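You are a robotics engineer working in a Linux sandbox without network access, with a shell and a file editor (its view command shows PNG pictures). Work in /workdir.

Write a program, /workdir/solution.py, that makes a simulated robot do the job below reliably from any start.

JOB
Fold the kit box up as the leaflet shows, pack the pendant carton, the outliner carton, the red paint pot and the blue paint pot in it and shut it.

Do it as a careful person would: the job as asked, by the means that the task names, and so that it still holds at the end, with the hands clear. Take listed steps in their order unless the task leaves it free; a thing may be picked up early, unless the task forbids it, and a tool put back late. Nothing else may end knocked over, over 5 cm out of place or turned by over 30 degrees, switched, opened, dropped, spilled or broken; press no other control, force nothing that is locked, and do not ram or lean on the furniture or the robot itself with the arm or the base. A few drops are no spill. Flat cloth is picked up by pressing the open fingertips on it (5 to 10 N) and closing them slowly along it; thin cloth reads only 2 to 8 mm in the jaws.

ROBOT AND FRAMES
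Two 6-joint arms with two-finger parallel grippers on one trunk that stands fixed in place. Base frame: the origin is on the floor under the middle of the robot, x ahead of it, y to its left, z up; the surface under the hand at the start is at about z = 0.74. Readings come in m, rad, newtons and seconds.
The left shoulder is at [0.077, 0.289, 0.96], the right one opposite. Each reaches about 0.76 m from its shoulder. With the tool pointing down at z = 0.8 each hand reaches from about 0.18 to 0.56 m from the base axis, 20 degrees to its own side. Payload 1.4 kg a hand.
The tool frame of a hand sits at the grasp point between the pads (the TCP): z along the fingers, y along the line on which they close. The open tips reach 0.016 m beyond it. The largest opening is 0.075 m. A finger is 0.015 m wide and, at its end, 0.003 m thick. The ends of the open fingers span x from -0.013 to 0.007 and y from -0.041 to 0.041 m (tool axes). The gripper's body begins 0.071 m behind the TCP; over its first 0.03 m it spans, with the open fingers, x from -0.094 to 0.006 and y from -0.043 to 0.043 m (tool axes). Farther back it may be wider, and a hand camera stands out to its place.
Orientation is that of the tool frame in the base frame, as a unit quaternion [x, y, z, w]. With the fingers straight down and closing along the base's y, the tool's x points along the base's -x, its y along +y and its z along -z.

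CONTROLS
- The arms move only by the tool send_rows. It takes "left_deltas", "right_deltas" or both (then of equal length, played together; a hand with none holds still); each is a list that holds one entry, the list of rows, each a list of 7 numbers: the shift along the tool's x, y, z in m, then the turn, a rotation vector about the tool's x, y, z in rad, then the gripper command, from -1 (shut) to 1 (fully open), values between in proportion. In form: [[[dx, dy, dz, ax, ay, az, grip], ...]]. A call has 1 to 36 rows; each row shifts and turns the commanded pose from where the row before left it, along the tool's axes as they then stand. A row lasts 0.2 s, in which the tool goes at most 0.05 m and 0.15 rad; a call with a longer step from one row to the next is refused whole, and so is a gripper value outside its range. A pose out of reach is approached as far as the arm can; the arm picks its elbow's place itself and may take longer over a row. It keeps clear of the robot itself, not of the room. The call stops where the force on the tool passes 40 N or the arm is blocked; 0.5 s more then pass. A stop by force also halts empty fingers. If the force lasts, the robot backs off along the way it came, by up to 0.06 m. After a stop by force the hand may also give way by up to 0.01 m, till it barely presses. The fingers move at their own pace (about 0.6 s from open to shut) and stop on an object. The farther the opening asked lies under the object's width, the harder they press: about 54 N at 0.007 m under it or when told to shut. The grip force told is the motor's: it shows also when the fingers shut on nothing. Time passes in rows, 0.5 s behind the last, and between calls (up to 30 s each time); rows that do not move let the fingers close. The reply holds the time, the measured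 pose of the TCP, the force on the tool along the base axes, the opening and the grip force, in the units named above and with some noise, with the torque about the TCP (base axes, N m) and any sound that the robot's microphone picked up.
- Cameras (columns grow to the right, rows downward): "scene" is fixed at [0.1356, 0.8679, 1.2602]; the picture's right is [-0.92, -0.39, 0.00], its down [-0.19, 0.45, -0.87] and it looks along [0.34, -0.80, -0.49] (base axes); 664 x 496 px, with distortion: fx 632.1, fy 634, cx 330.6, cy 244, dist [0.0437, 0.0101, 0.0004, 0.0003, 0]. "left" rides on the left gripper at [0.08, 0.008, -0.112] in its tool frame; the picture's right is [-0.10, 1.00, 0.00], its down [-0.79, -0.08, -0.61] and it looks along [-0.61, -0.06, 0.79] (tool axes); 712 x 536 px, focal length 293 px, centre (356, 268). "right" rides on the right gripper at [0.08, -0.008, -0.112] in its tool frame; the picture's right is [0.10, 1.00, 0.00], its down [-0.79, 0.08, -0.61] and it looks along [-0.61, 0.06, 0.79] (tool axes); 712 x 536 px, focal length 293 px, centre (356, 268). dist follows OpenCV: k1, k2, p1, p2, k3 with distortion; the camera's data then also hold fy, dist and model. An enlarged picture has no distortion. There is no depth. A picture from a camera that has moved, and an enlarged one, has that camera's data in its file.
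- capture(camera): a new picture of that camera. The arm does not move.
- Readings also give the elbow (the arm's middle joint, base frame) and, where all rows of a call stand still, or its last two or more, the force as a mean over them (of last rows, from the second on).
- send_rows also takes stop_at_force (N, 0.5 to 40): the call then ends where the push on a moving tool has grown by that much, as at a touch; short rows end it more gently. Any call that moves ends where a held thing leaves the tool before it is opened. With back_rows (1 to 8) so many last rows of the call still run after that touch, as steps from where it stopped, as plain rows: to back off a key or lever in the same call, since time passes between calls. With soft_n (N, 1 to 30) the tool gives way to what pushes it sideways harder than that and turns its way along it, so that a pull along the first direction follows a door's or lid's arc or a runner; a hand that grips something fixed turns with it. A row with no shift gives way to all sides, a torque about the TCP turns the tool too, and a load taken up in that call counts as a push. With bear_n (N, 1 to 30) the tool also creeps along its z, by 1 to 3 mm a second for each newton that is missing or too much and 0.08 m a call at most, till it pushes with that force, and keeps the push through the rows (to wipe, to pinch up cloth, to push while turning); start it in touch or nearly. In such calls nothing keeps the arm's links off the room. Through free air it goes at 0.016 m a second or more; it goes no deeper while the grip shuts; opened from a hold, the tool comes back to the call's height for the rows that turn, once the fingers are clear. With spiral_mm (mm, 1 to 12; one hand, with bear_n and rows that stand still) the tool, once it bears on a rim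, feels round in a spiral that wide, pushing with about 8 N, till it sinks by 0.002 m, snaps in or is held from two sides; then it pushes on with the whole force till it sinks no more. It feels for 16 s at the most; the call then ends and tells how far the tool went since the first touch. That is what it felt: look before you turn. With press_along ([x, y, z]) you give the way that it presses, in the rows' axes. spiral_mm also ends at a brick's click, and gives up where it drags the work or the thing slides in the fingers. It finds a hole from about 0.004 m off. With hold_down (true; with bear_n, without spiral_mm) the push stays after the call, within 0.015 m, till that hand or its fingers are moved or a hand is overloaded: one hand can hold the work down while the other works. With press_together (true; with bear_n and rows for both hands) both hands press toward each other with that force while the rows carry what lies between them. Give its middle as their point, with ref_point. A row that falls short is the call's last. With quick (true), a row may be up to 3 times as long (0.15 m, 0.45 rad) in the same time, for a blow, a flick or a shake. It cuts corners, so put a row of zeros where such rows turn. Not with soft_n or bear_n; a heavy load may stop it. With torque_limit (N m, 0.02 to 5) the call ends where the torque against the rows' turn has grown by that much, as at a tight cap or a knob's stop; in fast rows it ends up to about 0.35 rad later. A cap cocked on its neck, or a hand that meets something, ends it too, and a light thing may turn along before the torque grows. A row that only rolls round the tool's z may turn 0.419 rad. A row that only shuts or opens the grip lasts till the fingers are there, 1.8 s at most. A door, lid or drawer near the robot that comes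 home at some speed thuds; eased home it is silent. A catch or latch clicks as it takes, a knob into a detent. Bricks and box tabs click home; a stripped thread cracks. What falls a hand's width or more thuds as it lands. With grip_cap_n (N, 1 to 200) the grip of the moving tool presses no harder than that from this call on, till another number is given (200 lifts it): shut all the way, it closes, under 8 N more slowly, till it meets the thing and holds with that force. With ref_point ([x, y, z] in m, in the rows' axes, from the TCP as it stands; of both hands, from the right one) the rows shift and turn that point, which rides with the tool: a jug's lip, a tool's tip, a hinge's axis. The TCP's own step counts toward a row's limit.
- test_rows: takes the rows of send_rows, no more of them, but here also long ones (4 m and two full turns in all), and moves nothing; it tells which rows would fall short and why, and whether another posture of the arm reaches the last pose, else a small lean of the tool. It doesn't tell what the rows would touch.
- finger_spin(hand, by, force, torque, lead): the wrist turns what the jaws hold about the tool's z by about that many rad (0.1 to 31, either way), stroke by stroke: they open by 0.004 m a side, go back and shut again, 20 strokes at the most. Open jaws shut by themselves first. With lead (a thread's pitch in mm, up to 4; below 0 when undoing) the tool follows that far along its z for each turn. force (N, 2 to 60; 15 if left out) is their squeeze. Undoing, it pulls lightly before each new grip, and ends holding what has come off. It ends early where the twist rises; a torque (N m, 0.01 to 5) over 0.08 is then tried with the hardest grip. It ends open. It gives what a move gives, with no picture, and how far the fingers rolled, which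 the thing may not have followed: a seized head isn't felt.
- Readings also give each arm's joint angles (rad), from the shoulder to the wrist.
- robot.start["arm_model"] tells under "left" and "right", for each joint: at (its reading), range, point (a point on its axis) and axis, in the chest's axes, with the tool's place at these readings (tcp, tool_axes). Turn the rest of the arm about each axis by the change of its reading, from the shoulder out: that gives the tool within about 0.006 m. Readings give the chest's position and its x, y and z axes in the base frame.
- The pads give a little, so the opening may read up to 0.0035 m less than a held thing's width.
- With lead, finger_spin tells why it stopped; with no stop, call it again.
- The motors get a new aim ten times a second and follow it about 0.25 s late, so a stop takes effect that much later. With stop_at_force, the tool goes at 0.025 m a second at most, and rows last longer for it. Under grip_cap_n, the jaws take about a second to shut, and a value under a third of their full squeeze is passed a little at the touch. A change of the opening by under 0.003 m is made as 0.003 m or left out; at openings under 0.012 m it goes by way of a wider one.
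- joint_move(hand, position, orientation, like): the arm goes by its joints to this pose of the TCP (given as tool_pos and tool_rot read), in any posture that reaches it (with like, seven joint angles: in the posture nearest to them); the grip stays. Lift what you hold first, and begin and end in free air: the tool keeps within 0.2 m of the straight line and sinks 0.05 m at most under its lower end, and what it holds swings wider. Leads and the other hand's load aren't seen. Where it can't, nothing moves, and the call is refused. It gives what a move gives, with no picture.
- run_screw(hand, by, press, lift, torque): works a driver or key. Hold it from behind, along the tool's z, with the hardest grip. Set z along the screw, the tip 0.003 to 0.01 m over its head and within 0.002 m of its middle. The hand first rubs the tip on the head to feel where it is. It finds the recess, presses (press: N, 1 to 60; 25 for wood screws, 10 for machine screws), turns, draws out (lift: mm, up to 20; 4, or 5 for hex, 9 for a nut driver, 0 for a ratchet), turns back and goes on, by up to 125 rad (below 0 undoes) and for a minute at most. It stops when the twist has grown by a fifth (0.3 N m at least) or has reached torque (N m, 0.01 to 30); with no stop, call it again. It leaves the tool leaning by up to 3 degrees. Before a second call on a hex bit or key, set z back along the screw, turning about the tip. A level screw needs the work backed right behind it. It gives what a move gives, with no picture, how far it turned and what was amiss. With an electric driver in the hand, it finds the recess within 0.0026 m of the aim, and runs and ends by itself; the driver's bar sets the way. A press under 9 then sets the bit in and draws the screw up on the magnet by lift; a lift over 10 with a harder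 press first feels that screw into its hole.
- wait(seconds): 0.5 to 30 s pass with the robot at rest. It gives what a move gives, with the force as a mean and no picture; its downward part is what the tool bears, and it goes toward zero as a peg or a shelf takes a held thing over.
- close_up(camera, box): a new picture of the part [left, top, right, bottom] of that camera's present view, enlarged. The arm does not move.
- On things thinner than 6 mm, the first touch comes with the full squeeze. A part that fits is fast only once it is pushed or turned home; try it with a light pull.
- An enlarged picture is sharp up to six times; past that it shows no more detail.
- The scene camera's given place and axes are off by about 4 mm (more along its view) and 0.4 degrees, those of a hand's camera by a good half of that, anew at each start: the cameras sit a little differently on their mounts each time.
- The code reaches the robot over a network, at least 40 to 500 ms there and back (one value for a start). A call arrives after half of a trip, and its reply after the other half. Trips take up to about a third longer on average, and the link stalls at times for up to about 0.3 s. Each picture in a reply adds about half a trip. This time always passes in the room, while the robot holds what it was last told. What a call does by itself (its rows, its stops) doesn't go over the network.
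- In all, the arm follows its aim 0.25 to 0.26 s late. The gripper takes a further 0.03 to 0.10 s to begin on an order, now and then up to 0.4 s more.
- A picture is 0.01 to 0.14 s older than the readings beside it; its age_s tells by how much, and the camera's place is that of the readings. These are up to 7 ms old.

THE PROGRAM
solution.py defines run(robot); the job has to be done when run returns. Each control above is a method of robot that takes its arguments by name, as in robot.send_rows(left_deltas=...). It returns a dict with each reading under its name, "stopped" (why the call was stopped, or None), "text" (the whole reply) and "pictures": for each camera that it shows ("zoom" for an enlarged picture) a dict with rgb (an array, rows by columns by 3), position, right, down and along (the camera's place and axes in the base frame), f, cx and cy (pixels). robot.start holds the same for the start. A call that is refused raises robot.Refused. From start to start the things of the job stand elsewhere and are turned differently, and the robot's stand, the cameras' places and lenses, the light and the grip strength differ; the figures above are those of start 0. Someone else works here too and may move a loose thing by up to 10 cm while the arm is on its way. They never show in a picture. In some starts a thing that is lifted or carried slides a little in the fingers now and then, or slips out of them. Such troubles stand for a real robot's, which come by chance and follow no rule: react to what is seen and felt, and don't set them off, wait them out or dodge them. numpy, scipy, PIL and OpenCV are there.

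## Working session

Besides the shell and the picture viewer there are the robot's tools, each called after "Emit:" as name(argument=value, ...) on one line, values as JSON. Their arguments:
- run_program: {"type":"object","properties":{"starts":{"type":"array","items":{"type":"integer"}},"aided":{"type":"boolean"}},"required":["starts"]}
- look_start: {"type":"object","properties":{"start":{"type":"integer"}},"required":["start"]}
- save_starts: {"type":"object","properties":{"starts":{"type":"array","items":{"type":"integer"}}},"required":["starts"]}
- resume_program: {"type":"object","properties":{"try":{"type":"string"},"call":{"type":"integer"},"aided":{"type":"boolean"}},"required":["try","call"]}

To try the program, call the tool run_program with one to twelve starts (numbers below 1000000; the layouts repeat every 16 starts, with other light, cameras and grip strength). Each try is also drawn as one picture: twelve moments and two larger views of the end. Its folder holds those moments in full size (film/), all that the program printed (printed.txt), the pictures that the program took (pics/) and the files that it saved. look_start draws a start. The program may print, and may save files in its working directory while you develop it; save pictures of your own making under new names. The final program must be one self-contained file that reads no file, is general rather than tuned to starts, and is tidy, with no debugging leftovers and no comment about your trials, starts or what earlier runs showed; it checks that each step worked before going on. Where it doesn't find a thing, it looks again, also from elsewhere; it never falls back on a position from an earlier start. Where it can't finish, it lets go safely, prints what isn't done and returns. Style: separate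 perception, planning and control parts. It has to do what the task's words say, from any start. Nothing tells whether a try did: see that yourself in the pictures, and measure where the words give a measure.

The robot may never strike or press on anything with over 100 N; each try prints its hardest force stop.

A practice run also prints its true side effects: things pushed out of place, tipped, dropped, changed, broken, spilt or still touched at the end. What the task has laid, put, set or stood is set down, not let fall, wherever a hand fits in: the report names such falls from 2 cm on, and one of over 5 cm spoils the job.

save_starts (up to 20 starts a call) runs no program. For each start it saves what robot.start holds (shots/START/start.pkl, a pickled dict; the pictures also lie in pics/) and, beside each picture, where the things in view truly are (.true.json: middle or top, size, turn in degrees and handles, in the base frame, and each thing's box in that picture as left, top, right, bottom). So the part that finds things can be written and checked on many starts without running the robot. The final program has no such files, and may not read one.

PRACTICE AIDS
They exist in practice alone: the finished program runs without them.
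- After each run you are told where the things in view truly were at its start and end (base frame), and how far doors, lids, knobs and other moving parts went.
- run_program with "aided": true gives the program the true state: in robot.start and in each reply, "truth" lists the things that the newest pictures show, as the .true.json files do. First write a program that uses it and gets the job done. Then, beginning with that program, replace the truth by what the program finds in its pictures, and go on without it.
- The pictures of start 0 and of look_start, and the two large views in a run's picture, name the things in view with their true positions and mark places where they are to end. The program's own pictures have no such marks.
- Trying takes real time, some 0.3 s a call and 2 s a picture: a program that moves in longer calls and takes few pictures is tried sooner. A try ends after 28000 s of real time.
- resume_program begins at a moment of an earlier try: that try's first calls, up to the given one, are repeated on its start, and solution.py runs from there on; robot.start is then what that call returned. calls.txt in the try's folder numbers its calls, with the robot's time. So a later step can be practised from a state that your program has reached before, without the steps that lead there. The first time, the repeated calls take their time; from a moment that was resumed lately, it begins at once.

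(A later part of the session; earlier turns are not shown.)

```bash
cd /workdir && cat src/d_planning.py
```

```text
# ======================================================================================
# Planning
# ======================================================================================

BEAM_FRONT, BEAM_TOP, SIDE_LIMIT = 168.0, 858.0, 480.0  # the robot's own body and the room's sides


@dataclass
class Goal:
    """Where a point of the tool is to go. What is None stays as it is."""
    p: np.ndarray = None
    R: np.ndarray = None
    tip: np.ndarray = None
    grip: float = None
    force: np.ndarray = field(default_factory=lambda: np.zeros(3))
    speed: float = 25.0  # mm a row
    dwell: float = 0.0  # seconds; a crease that is held for a while springs back less


@dataclass
class Room:
    """What is known of the things around the robot."""
    box: Box = None
    items: dict = field(default_factory=dict)
    leaflet: np.ndarray = None  # spheres
    table_z: float = 740.0

    def clearance(self, middles, radii, ignore=(), others=None, working=True):
        """Least gap between spheres and the room. While working, the fingers' ends may touch."""
        first = FINGER_ENDS if working else 0
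        middles, radii = middles[..., first:, :], radii[first:]
        gap = np.minimum(middles[..., 2] - self.table_z, SIDE_LIMIT - np.abs(middles[..., 1]))
        gap = np.minimum(gap, np.maximum(middles[..., 0] - BEAM_FRONT, middles[..., 2] - BEAM_TOP) + 10)
        if self.box is not None:
            gap = np.minimum(gap, self.box.distance(middles, ignore))
        for name, item in self.items.items():
            if name not in ignore:
                gap = np.minimum(gap, item.distance(middles))
        for spheres in (others, self.leaflet):
            if spheres is not None:
                gap = np.minimum(gap, sphere_distance(middles, spheres))
        return (gap - radii).min(-1)


def sphere_distance(points, spheres):
    flat = points.reshape(-1, 3).astype(np.float32) - 500
    middles = spheres[:, :3].astype(np.float32) - 500
    nearest = np.empty(len(flat))
    for i in range(0, len(flat), 4000):
        part = flat[i:i + 4000]
        squared = (part ** 2).sum(1)[:, None] + (middles ** 2).sum(1) - 2 * part @ middles.T
        nearest[i:i + 4000] = (np.sqrt(np.maximum(squared, 0)) - spheres[:, 3]).min(1)
    return nearest.reshape(points.shape[:-1])


def ease(arm, room, p, R, tip, opening, force=None, **around):
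    """How freely an arm takes poses: 1 with room to spare, below 0 where it cannot."""
    q = arm.true_joints(p - apply(R, tip), R)
    margin = arm.margin(q)
    reached = margin > 0
    score = np.minimum(margin / 0.2, 1.0)
    if reached.any():
        middles, radii = arm.spheres(q[reached], opening)
        gap = room.clearance(middles, radii, **around)
        if force is not None:
            pressing = q[reached] + arm.torques(q[reached], force, np.broadcast_to(tip, q.shape[:-1] + (3,))[reached]) / STIFFNESS
            middles = arm.spheres(pressing, opening)[0]
            beam = np.maximum(middles[..., 0] - BEAM_FRONT, middles[..., 2] - BEAM_TOP) - radii
            gap = np.minimum(gap, np.minimum(beam.min(-1) + 10, arm.margin(pressing) * 100))
            bent = pressing - q[reached]  # the robot stops when a joint is too far behind
            gap = np.minimum(gap, (0.42 - np.hypot(bent[:, 1:4].sum(1), bent[:, 4])) * 120)
        score[reached] = np.minimum(score[reached], gap / 12.0)
    return score


def plan_route(arm, room, start, end, opening, **around):
    """Joint angles through which the arm gets from start to end in free air."""
    def gaps(a, b, count):
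        q = a[..., None, :] + (b - a)[..., None, :] * np.linspace(0, 1, count)[:, None]
        return room.clearance(*arm.spheres(q, opening), working=False, **around)

    ends = gaps(start, end, 2)
    wanted = np.minimum(30.0, np.minimum(ends[0] - 2 + np.arange(24) * 4.0, ends[1] - 2 + np.arange(24)[::-1] * 4.0))
    if (gaps(start, end, 24) >= wanted).all():
        return [end]
    random = np.random.default_rng(0)
    vias = start + (end - start) * random.uniform(0, 1, (150, 1))
    vias += random.normal(0, 1, (150, 6)) * vec(0.3, 0.3, 0.3, 0.3, 0.3, 0.4) * random.uniform(0.3, 1.5, (150, 1))
    vias = vias[arm.margin(vias) > 0.1]
    along = np.concatenate([gaps(start + 0 * vias, vias, 12), gaps(vias, end + 0 * vias, 12)], 1)
    length = np.linalg.norm(vias - start, axis=1) + np.linalg.norm(vias - end, axis=1)
    shortfall = np.maximum(wanted - along, 0).max(1)
    return [vias[np.argmin(shortfall + 3 * length)], end]


# --- Folding a panel that lies on the table, with one hand -----------------------------

@dataclass
class Lever:
    """One finger stands on the parent panel; the other takes the panel's edge, and the hand rolls."""
    hand: str
    foot: np.ndarray  # where that finger stands
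    axis: np.ndarray
    out: np.ndarray
    side: int  # the finger that stands
    lean: float  # along the crease
    press: float  # holds the blank on the table
    most: float = 0.0  # largest roll

    def turn(self, roll):
        y = -self.side * self.out
        upright = np.stack([np.cross(y, -Z), y, -Z], 1)
        return turn(self.axis, roll) @ turn(self.out, self.lean) @ upright

    def tip(self, opening):
        return fingertip(self.side, opening, -6.0 * np.sign(round(self.turn(0)[2, 0], 2)))


def plan_lever(arms, room, name, places, inset, press, rolls, others):
    """The best way to lever a panel up; places are offsets along its crease."""
    pivot, axis, out, _ = room.box.crease(name)
    axis, out = unit(axis * (1, 1, 0)), unit(out * (1, 1, 0))
    along = room.box.R[:, :2] @ np.abs(PANELS[name].axis)
    best, best_score = None, -np.inf
    for hand, arm in arms.items():
        levers = [Lever(hand, pivot + CARD / 2 * Z + place * along - inset * out, axis, out, side, lean, press)
                  for place, side, lean in itertools.product(places, (1, -1), (-30, -20, -10, 0, 10, 20, 30))]
        feet = np.array([lever.foot for lever in levers])

        def score(roll, opening, height=0.0):
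            return ease(arm, room, feet + height * Z, np.array([lever.turn(roll) for lever in levers]),
                        np.array([lever.tip(opening) for lever in levers]), opening,
                        None if height else -press * Z, ignore=family(name), others=others[hand])

        flat = np.minimum(score(-4, MAX_OPENING), score(-4, MAX_OPENING, 45))
        for roll, worth in rolls.items():
            total = np.minimum(flat, np.minimum(score(roll, 62), score(roll, 20)))
            total = np.where(total > 0.3, total + worth - 0.004 * np.abs([lever.lean for lever in levers]), total - 9)
            if total.max() > best_score:
                best, best_score = replace(levers[total.argmax()], most=roll), total.max()
    return best, best_score


# --- Folding with two hands: one holds the blank down, the other pushes ------------------

HOLD = 26.0
STANDOFF = 45.0


@dataclass
class Push:
    hand: str
    path: list  # goals; their forces are the expected ones
    holder: Goal
    score: float


def rate_paths(arm, room, paths, **around):
    """For paths of equal length, the ease of the hardest pose of each."""
    score = np.ones(len(paths))
    for goals in zip(*paths):
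        alive = np.flatnonzero(score > 0)
        if len(alive):
            p, R, tip = (np.array([getattr(goals[i], key) for i in alive]) for key in ("p", "R", "tip"))
            score[alive] = np.minimum(score[alive], ease(arm, room, p, R, tip, goals[0].grip, **around))
    return score


def swept_spheres(arm, path):
    return np.concatenate([np.column_stack(arm.spheres(arm.true_joints(goal.p - goal.R @ goal.tip, goal.R), goal.grip))
                           for goal in path])


def downward_turns(yaw_step=30, leans=(-35, -18, 0, 18, 35)):
    """Orientations of a tool that points down, and how far each leans."""
    grid = [(yaw, x, y) for yaw in range(-150, 151, yaw_step) for x in leans for y in leans if np.hypot(x, y) < 40]
    return np.array([tool_turn(*each) for each in grid]), np.array([np.hypot(x, y) for _, x, y in grid])


def lowest_tip(R):
    """The corner of the shut fingers that meets a level surface."""
    return TIP - 6.0 * np.clip(R[..., 2, :1] / 0.05, -1, 1) * X


def plan_hold(arm, room, places, turns_and_leans=None, force=HOLD):
    """The ways in which a hand can press on one of the places. Gives a function that chooses among them."""
    turns, leans = turns_and_leans or downward_turns()
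    feet, R = np.repeat(places, len(turns), 0), np.tile(turns, (len(places), 1, 1))
    costs = 0.004 * np.tile(leans, len(places)) + 0.02 * np.repeat(np.arange(len(places)), len(turns))
    scores = np.minimum(ease(arm, room, feet, R, lowest_tip(R), 0, -force * Z),
                        ease(arm, room, feet + STANDOFF * Z, R, lowest_tip(R), 0))
    order = np.argsort(costs - scores)[:min(250, (scores > 0.2).sum())]
    q = arm.true_joints(feet - apply(R, lowest_tip(R)), R)[order]
    commanded = q + arm.torques(q, -force * Z, TIP) / STIFFNESS  # the robot keeps these poses apart, too
    middles, radii = arm.spheres(np.stack([q, commanded], 1), 0)

    def best(other_spheres, limit):
        if not len(order):
            return Goal(), -np.inf
        gap = ((sphere_distance(middles, other_spheres) - radii).min(-1) + (0, 14)).min(-1)
        total = np.minimum(np.minimum(scores[order], limit), (gap - 5) / 25) - costs[order]
        i = order[total.argmax()]
        return Goal(feet[i], R[i], lowest_tip(R[i])), total.max()

    return best


def plan_push(arms, room, paths, costs, places, ignore):
    """Chooses the pushing hand, one of the paths, and where and how the other hand holds."""
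    best = Push("", [], Goal(), -np.inf)
    for hand, other in (HANDS, HANDS[::-1]):
        pushing = rate_paths(arms[hand], room, paths, ignore=ignore)
        if pushing.max() < 0.2:
            continue
        hold = plan_hold(arms[other], room, places)
        for i in np.argsort(costs - pushing)[:8]:
            if pushing[i] > 0:
                holder, score = hold(swept_spheres(arms[hand], paths[i]), pushing[i])
                if score - costs[i] > best.score:
                    best = Push(hand, paths[i], holder, score - costs[i])
    return best


def overhang(turns, direction, height):
    """How far the shut fingers, at a height over their tips, are ahead of them in a level direction."""
    def ahead(up):
        half, back = np.interp(up, (0, 25, 48, 72), (3, 6, 14, 23)), -7 - up * 0.93
        return (way @ np.array([(x, y, TIP[2] - up) for x in (6, back) for y in (half, -half)]).T).max(1)

    way = transposed(turns) @ direction
    return ahead(height) - ahead(0)


@dataclass
class Stroke:
    """A goal for the shut fingertips, with what their shafts should keep to."""
    goal: Goal
    facing: np.ndarray = None  # level direction in which the card stands
    edge: float = 0.0  # height of the card's edge over the tips
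    allowed: float = 0.0  # overhang that does no harm
    weight: float = 0.01  # cost of each mm more


def cheapest_chain(costs, steps):
    """One column of costs for each row, such that the costs and the steps between them are least."""
    total, links = costs[0], []
    for row in costs[1:]:
        options = total[:, None] + steps
        links.append(options.argmin(0))
        total = options.min(0) + row
    chain = [total.argmin()]
    for link in links[::-1]:
        chain.append(link[chain[-1]])
    return chain[::-1]


def plan_strokes(arms, room, strokes, places, ignore):
    """Chooses the pushing hand, its orientation at each stroke, and where and how the other hand holds."""
    turns, leans = downward_turns(15, (-30, -20, -10, 0, 10, 20, 30))
    quaternions = Rotation.from_matrix(turns).as_quat()
    apart = np.degrees(2 * np.arccos(np.clip(np.abs(quaternions @ quaternions.T), 0, 1)))
    yaw = np.repeat(np.arange(-150, 151, 15), len(turns) // 21)
    steps = np.where((apart < 35) & (np.abs(yaw - yaw[:, None]) < 50), 0.004 * apart + 0.03 * (apart > 1), np.inf)
    points, costs = [], []
    for stroke in strokes:
        over = 0 * leans if stroke.facing is None else overhang(turns, stroke.facing, stroke.edge)
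        points.append(stroke.goal.p - np.maximum(over, 0)[:, None] * (0 * X if stroke.facing is None else stroke.facing))
        costs.append(0.002 * leans + stroke.weight * np.maximum(over - stroke.allowed, 0) * (stroke.facing is not None))
    points, costs, rows = np.array(points), np.array(costs), np.arange(len(strokes))
    best = Push("", [], Goal(), -np.inf)
    for hand, other in (HANDS, HANDS[::-1]):
        free = np.array([ease(arms[hand], room, p, turns, TIP, 0, ignore=ignore) for p in points])
        if free.max(1).min() < 0.2:
            continue
        hold, eased = plan_hold(arms[other], room, places), free
        for _ in range(2):
            chain = cheapest_chain(costs + 1.5 * (1 - eased) ** 2 + 9 * (eased < 0.15), steps)
            path = [replace(stroke.goal, p=p[j], R=turns[j], tip=TIP, grip=0.0)
                    for stroke, p, j in zip(strokes, points, chain)]
            if free[rows, chain].min() < 0:
                break
            holder, score = hold(swept_spheres(arms[hand], path), free[rows, chain].min())
            score -= costs[rows, chain].max()
            if score > best.score:
                best = Push(hand, path, holder, score)
            if holder.p is None or score > 0.55:
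                break
            grown = swept_spheres(arms[other], [replace(holder, grip=0.0)]) + (0, 0, 0, 15)
            eased = np.array([ease(arms[hand], room, p, turns, TIP, 0, ignore=ignore, others=grown) for p in points])
    return best


def plan_ear(arms, room, name, right_side):
    """A fingertip sweeps the ear round its crease, far past square. It pushes low, or it would fold the side
    instead. The side gives way a little all the same; if told, the finger then rights it."""
    box, side, end = room.box, 1 if name[-1] == "+" else -1, 1 if name.startswith("back") else -1
    edge, first = 76.5 + 53 * cosd(box.angles["side" + name[-1]]), box.angles[name]

    def stroke(x, y, z, angle=None, push=0.0, allowed=0.0, weight=0.01, dwell=0.0):
        facing = None if angle is None else box.R @ vec(-side * cosd(angle), -end * sind(angle), 0)
        goal = Goal(box.at(side * x, end * y, z), dwell=dwell, force=push * facing if push else 0 * X)
        return Stroke(goal, facing, max(53 - z, 0), allowed, weight)

    def sweep(angle, push=1.0, dwell=0.0, off=5.0, z=None):
        early = angle < 60
        return stroke(80 - 39 * sind(angle) + off * cosd(angle), 78 + 36 * cosd(angle) + off * sind(angle),
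                      z or min(10 + angle / 8, 20), angle, push, -3 if early else 8, 0.04 if early else 0.015, dwell)

    if first < 25:
        way = [stroke(edge + 20, 118, 85), stroke(edge + 20, 118, 10, 0), stroke(84, 118, 10, 0, 0.7, -3, 0.04)]
    else:
        way = [sweep(first, 0, off=28, z=85), sweep(first, 0, off=28)]
    way += [sweep(angle) for angle in (25, 50, 75, 100, 120, 135) if angle > first]
    way += [sweep(157, dwell=14), sweep(120, 0), sweep(85, 0), stroke(34, 96, 45), stroke(34, 96, 100)]
    if right_side:
        way += [stroke(116, 60, 100), stroke(112, 60, 42, 0, 0, 8), stroke(95, 60, 42, 0, 0, 8),
                stroke(80, 60, 42, 0, 1.2, 8), stroke(102, 60, 46, 0, 0, 8), stroke(102, 60, 100)]
    places = [box.at(x, end * y, CARD) for y in (-40, -70, -108) for x in (0, -side * 35, side * 35)]
    return plan_strokes(arms, room, way, np.array(places), [name])


def plan_fold(arms, room, name, depth, place, last, dwell, places):
    """A fingertip takes the raised edge of a panel whose parent lies on the table, and pushes it over."""
    pivot, _, out, _ = room.box.crease(name)
    pivot = pivot + place * room.box.R[:, :2] @ np.abs(PANELS[name].axis)
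    first = room.box.angles[name]

    def tip(angle):
        under = np.clip((100 - angle) / 30, 0, 1)  # the edge rests on the finger's shaft, later the tip on the face
        radius = depth - 13 * (1 - under)
        return (pivot + (radius * cosd(angle) + 4 * sind(angle)) * out
                + max(radius * sind(angle) - 2 * cosd(angle) * (1 - under) - 14 * under, 2) * Z)

    def stroke(p, angle, push=0.0, dwell=0.0):
        goal = Goal(p, force=push * (cosd(angle) * Z - sind(angle) * out), dwell=dwell)
        return Stroke(goal, -out, 14, np.interp(angle, (15, 50, 100), (-8, -2, 10)), np.interp(angle, (50, 100), (0.06, 0.01)))

    start, back = tip(first) + 16 * out - min(6, (tip(first) - pivot)[2] - 2) * Z, rest_angle(last)
    way = [Stroke(Goal(start * (1, 1, 0) + (pivot[2] + depth + 35) * Z)), stroke(start, first)]
    way += [stroke(tip(angle), angle, min(4.0, 1 + (angle - first) / 15), dwell * (angle == last))
            for angle in np.linspace(first, last, int((last - first) / 17) + 2)[1:]]
    way += [stroke(tip((last + back) / 2), last), stroke(tip(back) + 14 * out, last),
            Stroke(Goal(tip(back) + 18 * out + 55 * Z))]
    return plan_strokes(arms, room, way, np.array([room.box.at(x, y, CARD) for x, y in places]), family(name))


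def ways_across(box, way, x=0.0, asides=(-35, -28, -20, -10, 0, 10, 20)):
    """The paths that follow a way in the box's middle plane with the jaws closing along it, and their costs.
    A row of the way holds y, z, the lean toward +y, the opening, the finger that is meant (+1, -1, 0 for
    their middle), the force along y and z, and the dwell."""
    variants, away = list(itertools.product((1, -1), asides)), np.sign(box.R[0, 0])
    paths = [[Goal(box.at(away * x, y, z), box.R @ turn(X, -lean) @ tool_turn(90 - 90 * side, away * aside),
                   fingertip(side * finger, opening), opening, box.R @ vec(0, along, upward), dwell=dwell)
              for y, z, lean, opening, finger, along, upward, dwell in way] for side, aside in variants]
    return paths, np.array([0.006 * (abs(aside) - np.abs(asides).min()) for _, aside in variants])


def plan_across(arms, room, way, places, ignore, *placing):
    return plan_push(arms, room, *ways_across(room.box, way, *placing), np.array([room.box.at(x, y, CARD) for x, y in places]), ignore)


def plan_alone(arm, room, way, x=0.0, **around):
    """A way across for one given hand."""
    paths, costs = ways_across(room.box, way, x)
    scores = rate_paths(arm, room, paths, **around) - costs
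    return Push(arm.name, paths[scores.argmax()], None, scores.max())


def on_inner_wall(wall, slope, reach, above=0.0):
    """y and z of a point of the inner wall, with the front wall and the inner wall at these slopes."""
    return (-81.5 - 59.8 * cosd(wall) - reach * cosd(slope) - above * sind(slope),
            CARD / 2 + 59.8 * sind(wall) + reach * sind(slope) - above * cosd(slope))


FRONT_PARTS = family("front") + ["front ear+", "front ear-"]


def plan_raise(arms, room):
    """The jaws take the inner wall and lift the front wall by it."""
    first = room.box.angles["top"] + room.box.angles["inner"]

    def row(wall, slope, reach, opening, force=0.0, dwell=0.0):
        return (*on_inner_wall(wall, slope, reach), slope - 90, opening, 0, force * sind(wall), force * cosd(wall), dwell)

    edge, height = on_inner_wall(0, min(first, 60), 50)
    low = max(height - 24, 6)
    way = [(edge - 22, z, -30, 62, -1, 0, 0, 0) for z in (70, low)] + [(edge + 2, low, -30, 48, -1, 0, 0, 0)]
    way += [row(0, 60, 22, 24, 0.1), row(0, 60, 22, 0, 0.1), row(2, 90, 22, 0, 0.1, 7)]
    way += [row(wall, 90 + wall * 0.25, 22, 0, 3) for wall in (15, 30, 45, 60)]
    way += [row(72, 108, 22, 0, 2.5, 7), row(44, 95, 22, 0), row(44, 95, 22, 44), row(44, 95, 80, 44)]
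    return plan_across(arms, room, way, [(x, y) for y in (25, 42, 55) for x in (0, -30, 30)], FRONT_PARTS)


def plan_roll(arms, room):
    """One finger pushes the front wall upright and rolls the inner wall over; then the jaws pinch both."""
    wall, knee = room.box.angles["front"], room.box.angles["top"] + room.box.angles["inner"]

    def row(wall, knee, opening, force, above=3.0):
        slope = wall + knee
        return (*on_inner_wall(wall, slope, 36, above), np.interp(slope, (190, 250), (-20, -2)), opening, 1,
                force * np.interp(slope, (100, 180, 240), (1, 0, -0.3)), force * np.interp(slope, (100, 160), (0, -1)), 0)

    y, z, *rest = start = row(wall, knee, 55, 0, 18)
    way = [(y, z + 45, *rest), start, row(wall + 12, knee + 2, 55, 1), row(70, knee + 2, 55, 1.5),
           row(85, knee + 2, 55, 2), row(91, knee + 8, 55, 2.5), row(91, 75, 55, 2.5), row(91, 92, 55, 3.5),
           row(91, 112, 52, 4), row(90, 135, 46, 4), row(88, 155, 38, 4)]
    way += [(-78, 15, -2, 24, 0, 0, 0, 0), (-78, 15, -2, 0, 0, 0, 0, 0)]
    return plan_across(arms, room, way, [(x, y) for y in (65, 108, 160) for x in (0, -35, 35)], FRONT_PARTS, -46, (-22,))


@dataclass
class Latching:
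    """One hand rolls the inner wall over and pinches it; the other presses on the wall's top till the tabs click."""
    roll: Push
    press: Goal
    score: float


def plan_latch(arms, room):
    roll = plan_roll(arms, room)
    if roll.score < 0:
        return Latching(roll, Goal(), roll.score)
    box = room.box.folded({"front": 90, "top": 70, "inner": 110, "side+": 89, "side-": 89, "front ear+": 90, "front ear-": 90})
    ridge = box.at(np.sign(box.R[0, 0]) * 56, -74.5, 59.5)
    choose = plan_hold(arms[HANDS[roll.hand == "left"]], replace(room, box=box), ridge[None],
                       downward_turns(10, (-10, -5, 0, 5, 10)), 32)
    press, score = choose(swept_spheres(arms[roll.hand], roll.path[-1:]), roll.score)
    return Latching(roll, replace(press, tip=TIP), score)


LID_PARTS = family("back")


def on_lid(wall, lid, reach, depth=0.0):
    """y and z of a point that rides with the lid: reach from its crease, depth toward its inner side."""
    slope = wall + lid
    return (81.5 + 53 * cosd(wall) + reach * cosd(slope) - depth * sind(slope),
            CARD / 2 + 53 * sind(wall) + reach * sind(slope) + depth * cosd(slope))


def plan_lift_lid(arms, room):
    """The jaws take the flap and lift the lid and the back wall by it."""
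    flap = room.box.angles["flap"]

    def row(wall, lid, reach, opening, force=0.0, dwell=0.0):
        lean = np.clip(90 - wall - lid - flap, -20, 32)
        bent = 90 - lean - wall - lid if force else flap
        return (*on_lid(wall, lid, 155 + reach * cosd(bent), reach * sind(bent)), lean, opening, 0,
                -force * sind(wall), force * cosd(wall), dwell)

    way = [row(0, 0, 90, 44), row(0, 0, 23, 44), row(0, 0, 23, 0), row(0, 3, 23, 0, 0.5)]
    way += [row(wall, 7, 23, 0, 1) for wall in (12, 26, 40, 54)] + [row(68, 7, 23, 0, 1, 10)]
    way += [row(54, 4, 23, 0, 0.3), row(40, 0, 23, 0), row(40, 0, 23, 44), row(40, 0, 65, 44)]
    return plan_across(arms, room, way, [(x, y) for y in (-10, 10, -30) for x in (0, -25, 25)], LID_PARTS)


AJAR = 64.0  # the lid's angle at which the wings are in the tray and the flap is still over it


@dataclass
class Shutting:
    """The rear hand pushes the lid over while the fore hand stops the box. Then the rear hand stops the box
    with one finger and lowers the lid with the other, while the fore hand tucks the flap in."""
    stop: Push
    over: Push
    tuck: Push
    lower: Push
    press: Push

    @property
    def score(self):
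        return min(part.score for part in (self.stop, self.over, self.tuck, self.lower, self.press))


def plan_shut(arms, room):
    box = room.box
    rear, fore = (arms[name] for name in (HANDS if box.R[1, 1] > 0 else HANDS[::-1]))
    wall, lid, flap = (box.angles[name] for name in ("back", "lid", "flap"))

    def push(wall, lid, reach, force, off=0.0, stopping=0.0):
        slope = wall + lid
        depth, lean = np.interp(slope, (110, 155), (-4.5, -2)), np.interp(slope, (50, 100, 155, 180), (38, 32, 35, 22))
        return (*on_lid(wall, lid, reach, depth - off), lean, np.interp(slope, (40, 70), (45, 67)), -1,
                -force * sind(slope) - stopping, force * cosd(slope), 0)

    y, z, _, *rest = start = push(wall, lid, 132, 0, 28)
    way = [(y + 28, z + 25, 30, *rest), start, push(wall + 6, lid + 3, 132, 1)]
    way += [push(angle, max(lid, 6), reach, 1) for angle, reach in ((60, 128), (73, 105), (86, 78)) if angle > wall + 10]
    way += [push(91, angle, 58, 3) for angle in (15, 28, 40, 49, 57, AJAR) if angle > lid]
    lowering = [push(90, angle, 58, 3.5, 0, stopping) for angle, stopping in zip((AJAR, 67, 71, 75, 79, 85), (2, 3, 3, 3, 3, 2))]
    whole = plan_alone(rear, room, way + lowering, 20, ignore=LID_PARTS + ["back ear+", "back ear-"])

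    def tuck(lid, flap, force, off=0.0):
        reach = 153.5 + 29 * cosd(flap) + (3 + off) * sind(flap)
        slope = 90 + lid + flap
        return (*on_lid(90, lid, reach, 29 * sind(flap) - (3 + off) * cosd(flap)), -35, 0, 0,
                -force * sind(slope), force * cosd(slope), 0)

    ajar = replace(room, box=box.folded({"back": 90, "lid": AJAR}))
    touched = LID_PARTS + FRONT_PARTS
    tucking = [(-135, 60, -35, 0, 0, 0, 0, 0), (-135, 115, -35, 0, 0, 0, 0, 0), tuck(AJAR, flap, 0, 14), tuck(AJAR, flap + 5, 0.5),
               tuck(AJAR, 97, 1.5), tuck(AJAR, 116, 3)]
    tucking += [tuck(angle, 182 - angle, 3) for angle in (67, 71, 74, 77)] + [(-100, 95, -35, 0, 0, 0, 0, 0)]
    stop = [(y, z, -35, 0, 0, 0, 0, 0) for y, z in ((-120, 75), (-100, 40), (-86, 40))]
    press = [(-60, 105, -15, 0, 0, 0, 0, 0), (-55, 66, -15, 0, 0, 0, -2, 0), (-55, 55, -15, 0, 0, 0, -7, 18), (-60, 110, -15, 0, 0, 0, 0, 0)]
    front = plan_alone(fore, ajar, stop + tucking + press, ignore=touched)
    split = len(stop), len(stop) + len(tucking)
    return Shutting(replace(front, path=front.path[:split[0]]), replace(whole, path=whole.path[:len(way)]),
                    replace(front, path=front.path[split[0]:split[1]]), replace(whole, path=whole.path[len(way):]),
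                    replace(front, path=front.path[split[1]:]))


def plan_carry(arms, room, name, target):
    """The best way to pinch a raised side and slide the box to the target."""
    box, sign = room.box, 1 if name[-1] == "+" else -1
    slope = np.clip(box.angles[name], 62, 90)
    paths, costs = [], []
    for place, flip, aside in itertools.product((-45, 0, 45), (90, -90), (-25, -12, 0, 12, 25)):
        R = turn(Y, sign * (90 - slope)) @ turn(X, aside) @ tool_turn(flip)

        def goal(share, reach, opening):
            at = box.toward(target, share)
            return Goal(at.at(sign * (76.5 + reach * cosd(slope)), place, 2.5 + reach * sind(slope)), at.R @ R, TIP,
                        opening, speed=12)

        paths.append([goal(0, 90, 50), goal(0, 26, 50), goal(0, 26, 0), goal(0, 26, 0)]
                     + [goal(share, 26, 0) for share in np.linspace(0, 1, 7)[1:]] + [goal(1, 26, 50), goal(1, 90, 50)])
        costs.append(0.004 * abs(aside))
    plans = []
    for hand, arm in arms.items():
        scores = np.minimum(rate_paths(arm, room, [path[:3] for path in paths], ignore=family(name)),
                            rate_paths(arm, replace(room, box=None), paths)) - costs
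        plans.append(Push(hand, paths[scores.argmax()], None, scores.max()))
    return max(plans, key=lambda plan: plan.score)
```

```bash
cd /workdir && cat src/e_control.py
```

```text
# ======================================================================================
# Control
# ======================================================================================

class Link:
    """Calls the robot and keeps its latest readings."""

    def __init__(self, robot):
        self.robot, self.reply, self.clicks = robot, robot.start, 0

    def call(self, control, **arguments):
        self.reply = getattr(self.robot, control)(**arguments)
        self.clicks += self.reply.get("heard", "").count("click")
        return self.reply


class Hand:
    """Moves one arm. The joints are soft, so friction and the wanted force are added to the commands."""

    def __init__(self, link, name):
        self.link, self.name, self.arm = link, name, Arm(name, link.robot.start)
        self.aim = self.command = self.arm.start_joints
        self.heading, self.trim, self.force = np.zeros(6), np.zeros(6), np.zeros(3)
        self.tip, self.grip = TIP, self.opening
        self.sag = vec(0, 0.005, 0.005, -0.005, 0, 0)  # refined after each swing through free air

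    @property
    def q(self):
        return np.array(self.link.reply[self.name + "_joint angles"])[MOVING_JOINTS]

    @property
    def opening(self):
        return self.link.reply[self.name + "_opening"] * 1e3

    @property
    def squeeze(self):
        return self.link.reply[self.name + "_gripper_force"]

    def where(self, tip=None):
        """Measured place of a point of the tool."""
        q = self.q - WRIST_GIVE * self.arm.torques(self.q, self.force, self.tip)
        p, R = self.arm.true_pose(q)
        return p + R @ (self.tip if tip is None else tip)

    def aimed(self):
        p, R = self.arm.true_pose(self.aim)
        return p + R @ self.tip, R

    def lag(self):
        """How far the joints are behind their commands, beyond what friction and weight explain."""
        return self.command - self.q + self.sag - self.arm.dead_band(self.q) * self.heading

    def pushing(self):
        """The force that the tip exerts, from how far the joints lag."""
        torque = STIFFNESS * self.lag()
        levers = np.stack([self.arm.torques(self.q, axis, self.tip) for axis in (X, Y, Z)], 1)
        weight = 1 / (STIFFNESS * DEAD_BAND)
        return np.linalg.lstsq(levers * weight[:, None], torque * weight, rcond=None)[0]

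    def correct(self, most):
        """Adds to the next commands what the joints fall short by, up to a pushing force of most."""
        wanted = self.aim + WRIST_GIVE * self.arm.torques(self.aim, self.force, self.tip)
        self.trim = self.trim + 0.6 * (wanted - self.q)
        self.trim *= most / max(np.linalg.norm(self.pushing()), most)

    def spheres(self):
        return np.column_stack(self.arm.spheres(self.q, self.opening))

    def move(self, *goals, grip_cap=None):
        """Goes straight from goal to goal. False if the robot stopped on the way."""
        (p, R), tip, grip, force, rows = self.aimed(), self.tip, self.grip, self.force, []
        for goal in goals:
            end_tip = tip if goal.tip is None else goal.tip
            end_R = R if goal.R is None else goal.R
            end_p = p + R @ (end_tip - tip) if goal.p is None else goal.p
            grip = grip if goal.grip is None else goal.grip
            swing = log_rot(R.T @ end_R)
            shift = np.linalg.norm(end_p - end_R @ end_tip - p + R @ tip)
            count = max(shift / goal.speed, np.linalg.norm(swing) / min(0.11, goal.speed / 100),
                        np.linalg.norm(goal.force - force) / 4, 1)
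            share = np.linspace(0, 1, int(np.ceil(count - 1e-3)) + 1)[1:, None]
            turns, tips = R @ exp_rot(share * swing), tip + share * (end_tip - tip)
            aims = self.arm.true_joints(p + share * (end_p - p) - apply(turns, tips), turns)
            rows += zip(aims, tips, force + share * (goal.force - force), [grip] * len(aims))
            p, R, tip, force = end_p, end_R, end_tip, goal.force
        return self.play(rows, grip_cap)

    def swing(self, route, grip):
        """Goes by the joints through free air."""
        rows, q, self.trim = [], self.aim, np.zeros(6)
        for end in route:
            for share in np.linspace(0, 1, int(np.abs(end - q).max() / 0.08) + 2)[1:]:
                rows.append((q + share * (end - q), self.tip, np.zeros(3), grip))
            q = end
        if not self.play(rows):
            return False
        self.sag = self.sag - 0.2 * np.clip(self.lag(), -0.015, 0.015)
        return True

    def play(self, rows, grip_cap=None):
        states, aim, command, heading = [], self.aim, self.command, self.heading
        for next_aim, tip, force, grip in rows + rows[-1:]:
            if self.arm.margin(next_aim) < 0:
                raise Trouble(f"the {self.name} hand cannot reach where it has to go")
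            heading = np.clip(heading + (next_aim - aim) / 0.002, -1, 1)
            torque = self.arm.torques(next_aim, force, tip)
            target = (next_aim + self.trim - self.sag + self.arm.dead_band(next_aim) * heading
                      + torque * (1 / STIFFNESS + WRIST_GIVE))
            target = np.clip(target, self.arm.limits[0] + 0.01, self.arm.limits[1] - 0.01)
            p, R = self.arm.pose(np.array([command, target]))
            parts = int(max(np.linalg.norm(p[1] - p[0]) / 46, np.linalg.norm(log_rot(R[0].T @ R[1])) / 0.14)) + 1
            states += [(command + (target - command) * (k + 1) / parts, next_aim, heading, tip, force, grip)
                       for k in range(parts)]
            aim, command = next_aim, target
        return all(self.send(states[i:i + 36], grip_cap) for i in range(0, len(states), 36))

    def send(self, states, grip_cap):
        p, R = self.arm.pose(np.array([self.command] + [state[0] for state in states]))
        grips = np.clip([2 * state[-1] / MAX_OPENING - 1 for state in states], -1, 1)
        back = transposed(R[:-1])
        rows = np.column_stack([apply(back, np.diff(p, axis=0)) / 1e3, log_rot(back @ R[1:]), grips])
        options = {} if grip_cap is None else {"grip_cap_n": grip_cap}
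        reply = self.link.call("send_rows", **{self.name + "_deltas": [rows.tolist()]}, **options)
        self.command, self.aim, self.heading, self.tip, self.force, self.grip = states[-1]
        SPY.log.append((self.name, self.command, self.q, self.heading, self.force, self.aim, self.trim))  # DEV
        short = [text for key, text in reply.items() if "out of reach" in key]
        if reply["stopped"] or short:
            note("STOP", reply["stopped"], short)
        if reply["stopped"]:
            self.command = self.aim = self.q
            self.heading, self.trim, self.force = np.zeros(6), np.zeros(6), np.zeros(3)
        elif short:
            row = int(short[0].split()[1].strip(",")) - 1
            self.command, self.aim, self.heading, self.tip, self.force, self.grip = states[row]
        return not (reply["stopped"] or short)

    def wait(self, seconds):
        self.link.call("wait", seconds=seconds)

    def settle(self, p):
        """Corrects the aim till the tip is over p."""
        for _ in range(3):
            miss = (p - self.where()) * (1, 1, 0)
            if np.linalg.norm(miss) < 1.5:
                break
            self.move(Goal(self.aimed()[0] + 0.8 * miss))

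    def touch_down(self, p, force):
        """Sets the tip on the surface at p and presses. Returns where it stands."""
        self.move(Goal(p + 9 * Z))
        self.settle(p)
        over = self.aimed()[0]
        self.move(Goal(vec(*over[:2], p[2] - 6), speed=4))
        foot = self.where()
        self.move(Goal(foot, force=-force * Z))
        return foot

    def lift_off(self):
        """Stops pressing and draws the hand back along its fingers."""
        foot = self.where()
        self.move(Goal(foot + 3 * Z), Goal(foot - 85 * self.aimed()[1][:, 2], speed=15))


class Rig:
    """Both hands, and what they know of the room."""

    PARK = [vec(x, y, 930) for x in (230, 280) for y in (400, 340, 280)]

    def __init__(self, robot):
        self.link, self.room = Link(robot), Room()
        self.hands = {name: Hand(self.link, name) for name in HANDS}
        self.arms = {name: hand.arm for name, hand in self.hands.items()}

    def other(self, hand):
        return self.hands[HANDS[hand.name == "left"]]

    def parking(self, hand):
        """Joint angles at which a hand is out of the way."""
        p = np.array(self.PARK) * (1, 1, 1) * hand.arm.mirror * (1, -1, 1)
        R = np.array([DOWN] * len(p))
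        score = ease(hand.arm, self.room, p, R, TIP, 0, working=False)
        return hand.arm.true_joints(p - R @ TIP, R)[np.argmax(score - 0.01 * np.arange(len(p)))]

    def parked_spheres(self):
        """For each hand, where the other one is when it is parked."""
        return {name: np.column_stack(self.other(hand).arm.spheres(self.parking(self.other(hand)), 0))
                for name, hand in self.hands.items()}

    def swing(self, hand, q, grip):
        if np.abs(q - hand.aim).max() > 0.01 or grip != hand.grip:
            route = plan_route(hand.arm, self.room, hand.aim, q, max(grip, hand.opening),
                               others=self.other(hand).spheres())
            if not hand.swing(route, grip):
                raise Trouble(f"the {hand.name} arm was stopped on its way")

    def park(self, hand):
        self.swing(hand, self.parking(hand), 0)

    def travel(self, hand, p, R, tip=TIP, grip=0.0):
        hand.tip = tip
        self.swing(hand, hand.arm.true_joints(p - R @ tip, R), grip)

    def make_way(self, hand, path):
        """Parks the other hand unless it is well clear of a path."""
        other = self.other(hand).spheres()
        if (sphere_distance(other[:, :3], swept_spheres(hand.arm, path)) - other[:, 3]).min() < 40:
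            self.park(self.other(hand))

    def sighted_shift(self, hand):
        was = self.room.box
        now = truth(self, hand.name)
        self.room.box = was
        return now.origin - was.origin

    def carry(self, plan):
        """Takes the blank by a raised panel and slides it to another place."""
        hand, first = self.hands[plan.hand], plan.path[0]
        self.park(self.other(hand))
        self.travel(hand, first.p, first.R, first.tip, first.grip)
        for part in (plan.path[1:3], plan.path[3:-2], plan.path[-2:]):
            if not hand.move(*part, grip_cap=20):
                raise Trouble(f"the {hand.name} hand was stopped")


class Levering:
    """Folds a panel with one hand that stays anchored on the parent panel. In each pass the jaws bite
    the panel's edge and the hand rolls; the crease keeps a part of that, and the next bite is deeper."""

    LEVEL = -5.5  # roll at which one finger stands on the card and the other bears on the table
    BITE, SQUEEZE, INWARD, SLACK = 10.0, 8.5, 0.13, 9.0
    DWELL, LONG_DWELL = 7.0, 18.0

    def __init__(self, rig, lever):
        self.rig, self.lever, self.hand = rig, lever, rig.hands[lever.hand]
        self.foot = None

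    def goal(self, roll, opening, grip=None, pressing=1.0):
        return Goal(self.foot, self.lever.turn(roll), self.lever.tip(opening), opening if grip is None else grip,
                    -pressing * self.lever.press * (Z + self.INWARD * self.lever.out), speed=8)

    def land(self, roll, opening):
        lever = self.lever
        self.rig.park(self.rig.other(self.hand))
        self.rig.travel(self.hand, lever.foot + 45 * Z, lever.turn(0), lever.tip(opening), opening)
        self.foot = self.hand.touch_down(lever.foot, lever.press)
        self.press(roll, opening)

    def press(self, roll, opening, grip=None, cap=None):
        self.foot = vec(*self.foot[:2], self.hand.where(self.lever.tip(self.hand.opening))[2])
        self.hand.move(self.goal(roll, opening, grip), grip_cap=cap)
        watch(self, roll)

    def squeeze(self, roll, expected, cap):
        """Rolls while the jaws press on. True if they have met the edge."""
        self.press(roll, expected, max(expected - 11, 6), cap)
        return self.hand.squeeze > 2

    def fold(self, span, angle, wanted):
        """span gives the distance from the anchor to the edge at a panel's angle.
        Returns the angle at which the panel should now rest."""
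        hand, level = self.hand, self.LEVEL if angle < 10 else 0.0
        self.land(level, min(span(angle) + self.SLACK, MAX_OPENING))
        for _ in range(4):
            held = self.squeeze(level, span(angle), self.BITE) or self.squeeze(level, hand.opening, self.BITE)
            bite, roll = hand.opening, level
            while held and roll < self.lever.most - 1:
                roll += (self.lever.most - level) / 3
                held = self.squeeze(roll, hand.opening - 1, self.SQUEEZE)
            hand.wait(self.DWELL)
            angle = max(angle, rest_angle(angle + 1.25 * (roll - level) - 4))
            wide, level = min(bite + 7, MAX_OPENING), 0.0
            hand.move(self.goal(roll, hand.opening + 6), self.goal(roll * 0.6, wide), self.goal(level, wide))
            watch(self, level)
            if angle > wanted or not held:
                break
        self.leave(level, wide)
        return angle

    def leave(self, roll, opening):
        self.hand.move(self.goal(roll, opening, pressing=0), Goal(self.foot + 65 * Z, speed=12))

    def push_over(self, span, inset, last, spare):
        """Closes the jaws on a panel that is half up, till the free fingertip has pushed it to the last angle."""
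        hand, most = self.hand, self.lever.most
        narrow = (CARD / 2 * (1 + cosd(last)) + inset * sind(last)) / sind(last - most) - spare
        self.land(2, min(span + self.SLACK, MAX_OPENING))
        for share in np.linspace(0, 1, 6):
            self.press(2 + share * (most - 2), span - 3 + share * (narrow - span + 3), cap=self.SQUEEZE)
        hand.wait(self.LONG_DWELL)
        hand.move(self.goal(most * 0.7, narrow + 14), self.goal(most * 0.3, inset + 16), self.goal(2, inset + 28))
        self.leave(2, inset + 28)


class Pushing:
    """One hand follows a path against the card's spring while the other keeps the blank in place."""

    MOST = 11.0

    def __init__(self, rig, plan):
        self.rig, self.plan = rig, plan
        self.hand = rig.hands[plan.hand]
        self.holder = rig.other(self.hand)
        self.foot, self.shift = None, np.zeros(3)

    def hold_down(self):
        hold = self.plan.holder
        over = replace(hold, p=hold.p + STANDOFF * Z, grip=0.0)
        self.rig.make_way(self.holder, [over, replace(over, p=hold.p)])
        self.rig.travel(self.holder, over.p, over.R, over.tip)
        self.holder.touch_down(hold.p, HOLD)
        self.foot = self.holder.where()

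    def stop_with(self, path):
        """Sets the other hand's fingertips beside a wall, so that the box cannot slide that way."""
        first, *rest = (replace(goal, p=goal.p + self.shift, speed=8) for goal in path)
        self.rig.travel(self.holder, first.p, first.R, first.tip)
        self.holder.move(*rest)
        self.holder.settle(rest[-1].p)
        self.foot = self.holder.where() - self.shift

    def approach(self):
        first = self.plan.path[0]
        self.rig.travel(self.hand, first.p + self.shift, first.R, first.tip, first.grip)

    def slid(self):
        """How far the blank has moved, taking the other hand along."""
        if self.foot is not None:
            self.shift = (self.holder.where() - self.foot) * (1, 1, 0)
        return self.shift

    def follow(self, goals):
        for goal in goals:
            pressing = goal.force.any()
            if pressing:
                self.hand.correct(self.MOST)
            else:
                self.hand.trim = self.hand.trim * 0.3
            if not self.hand.move(replace(goal, p=goal.p + self.slid(), speed=8 if pressing else 15)):
                raise Trouble(f"the {self.hand.name} hand was stopped")
            if goal.dwell:
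                self.hand.wait(goal.dwell)
            watch_push(self, goal)

    def let_go(self):
        self.foot = None
        self.holder.lift_off()

    def run(self):
        self.hold_down()
        self.approach()
        self.follow(self.plan.path[1:])
        self.let_go()


def latch_front(rig, plan):
    rolling = Pushing(rig, plan.roll)
    pincher, presser = rolling.hand, rolling.holder
    rolling.hold_down()
    rolling.approach()
    rolling.follow(plan.roll.path[1:-1])
    for cap in (25, 8):  # a light pinch lets the inner wall slide down into its slots
        pincher.move(Goal(grip=0), Goal(), Goal(), Goal(), grip_cap=cap)
        watch_push(rolling, plan.roll.path[-1])
    ridge = plan.press.p + rolling.slid()
    rolling.let_go()
    rig.travel(presser, ridge + STANDOFF * Z, plan.press.R)
    ridge = plan.press.p + rig.sighted_shift(presser)
    clicks = rig.link.clicks
    presser.touch_down(ridge, 6)
    for force in (20, 27, 32, 36):
        if rig.link.clicks < clicks + 2:
            presser.move(Goal(presser.where(), force=-force * Z))
            watch_push(rolling, plan.roll.path[-1])
    presser.lift_off()
    pincher.move(Goal(grip=36), Goal(), grip_cap=20)
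    pincher.lift_off()
    return rig.link.clicks > clicks


def shut_lid(rig, plan):
    rear, fore = Pushing(rig, plan.over), Pushing(rig, plan.tuck)
    rig.park(rear.hand)
    rear.stop_with(plan.stop.path)
    rear.approach()
    rear.follow(plan.over.path[1:])
    fore.shift, rear.foot = rear.shift, None
    *folding, away = plan.tuck.path
    steps = len(plan.lower.path) - 1
    fore.follow(folding[:-steps])
    for lower, tuck in zip(plan.lower.path, folding[-steps:]):
        rear.follow([lower])
        fore.shift = (rear.hand.where() - lower.p) * (1, 1, 0)
        fore.follow([tuck])
    rear.follow(plan.lower.path[-1:])
    fore.follow([away] + plan.press.path)
    fore.let_go()
```

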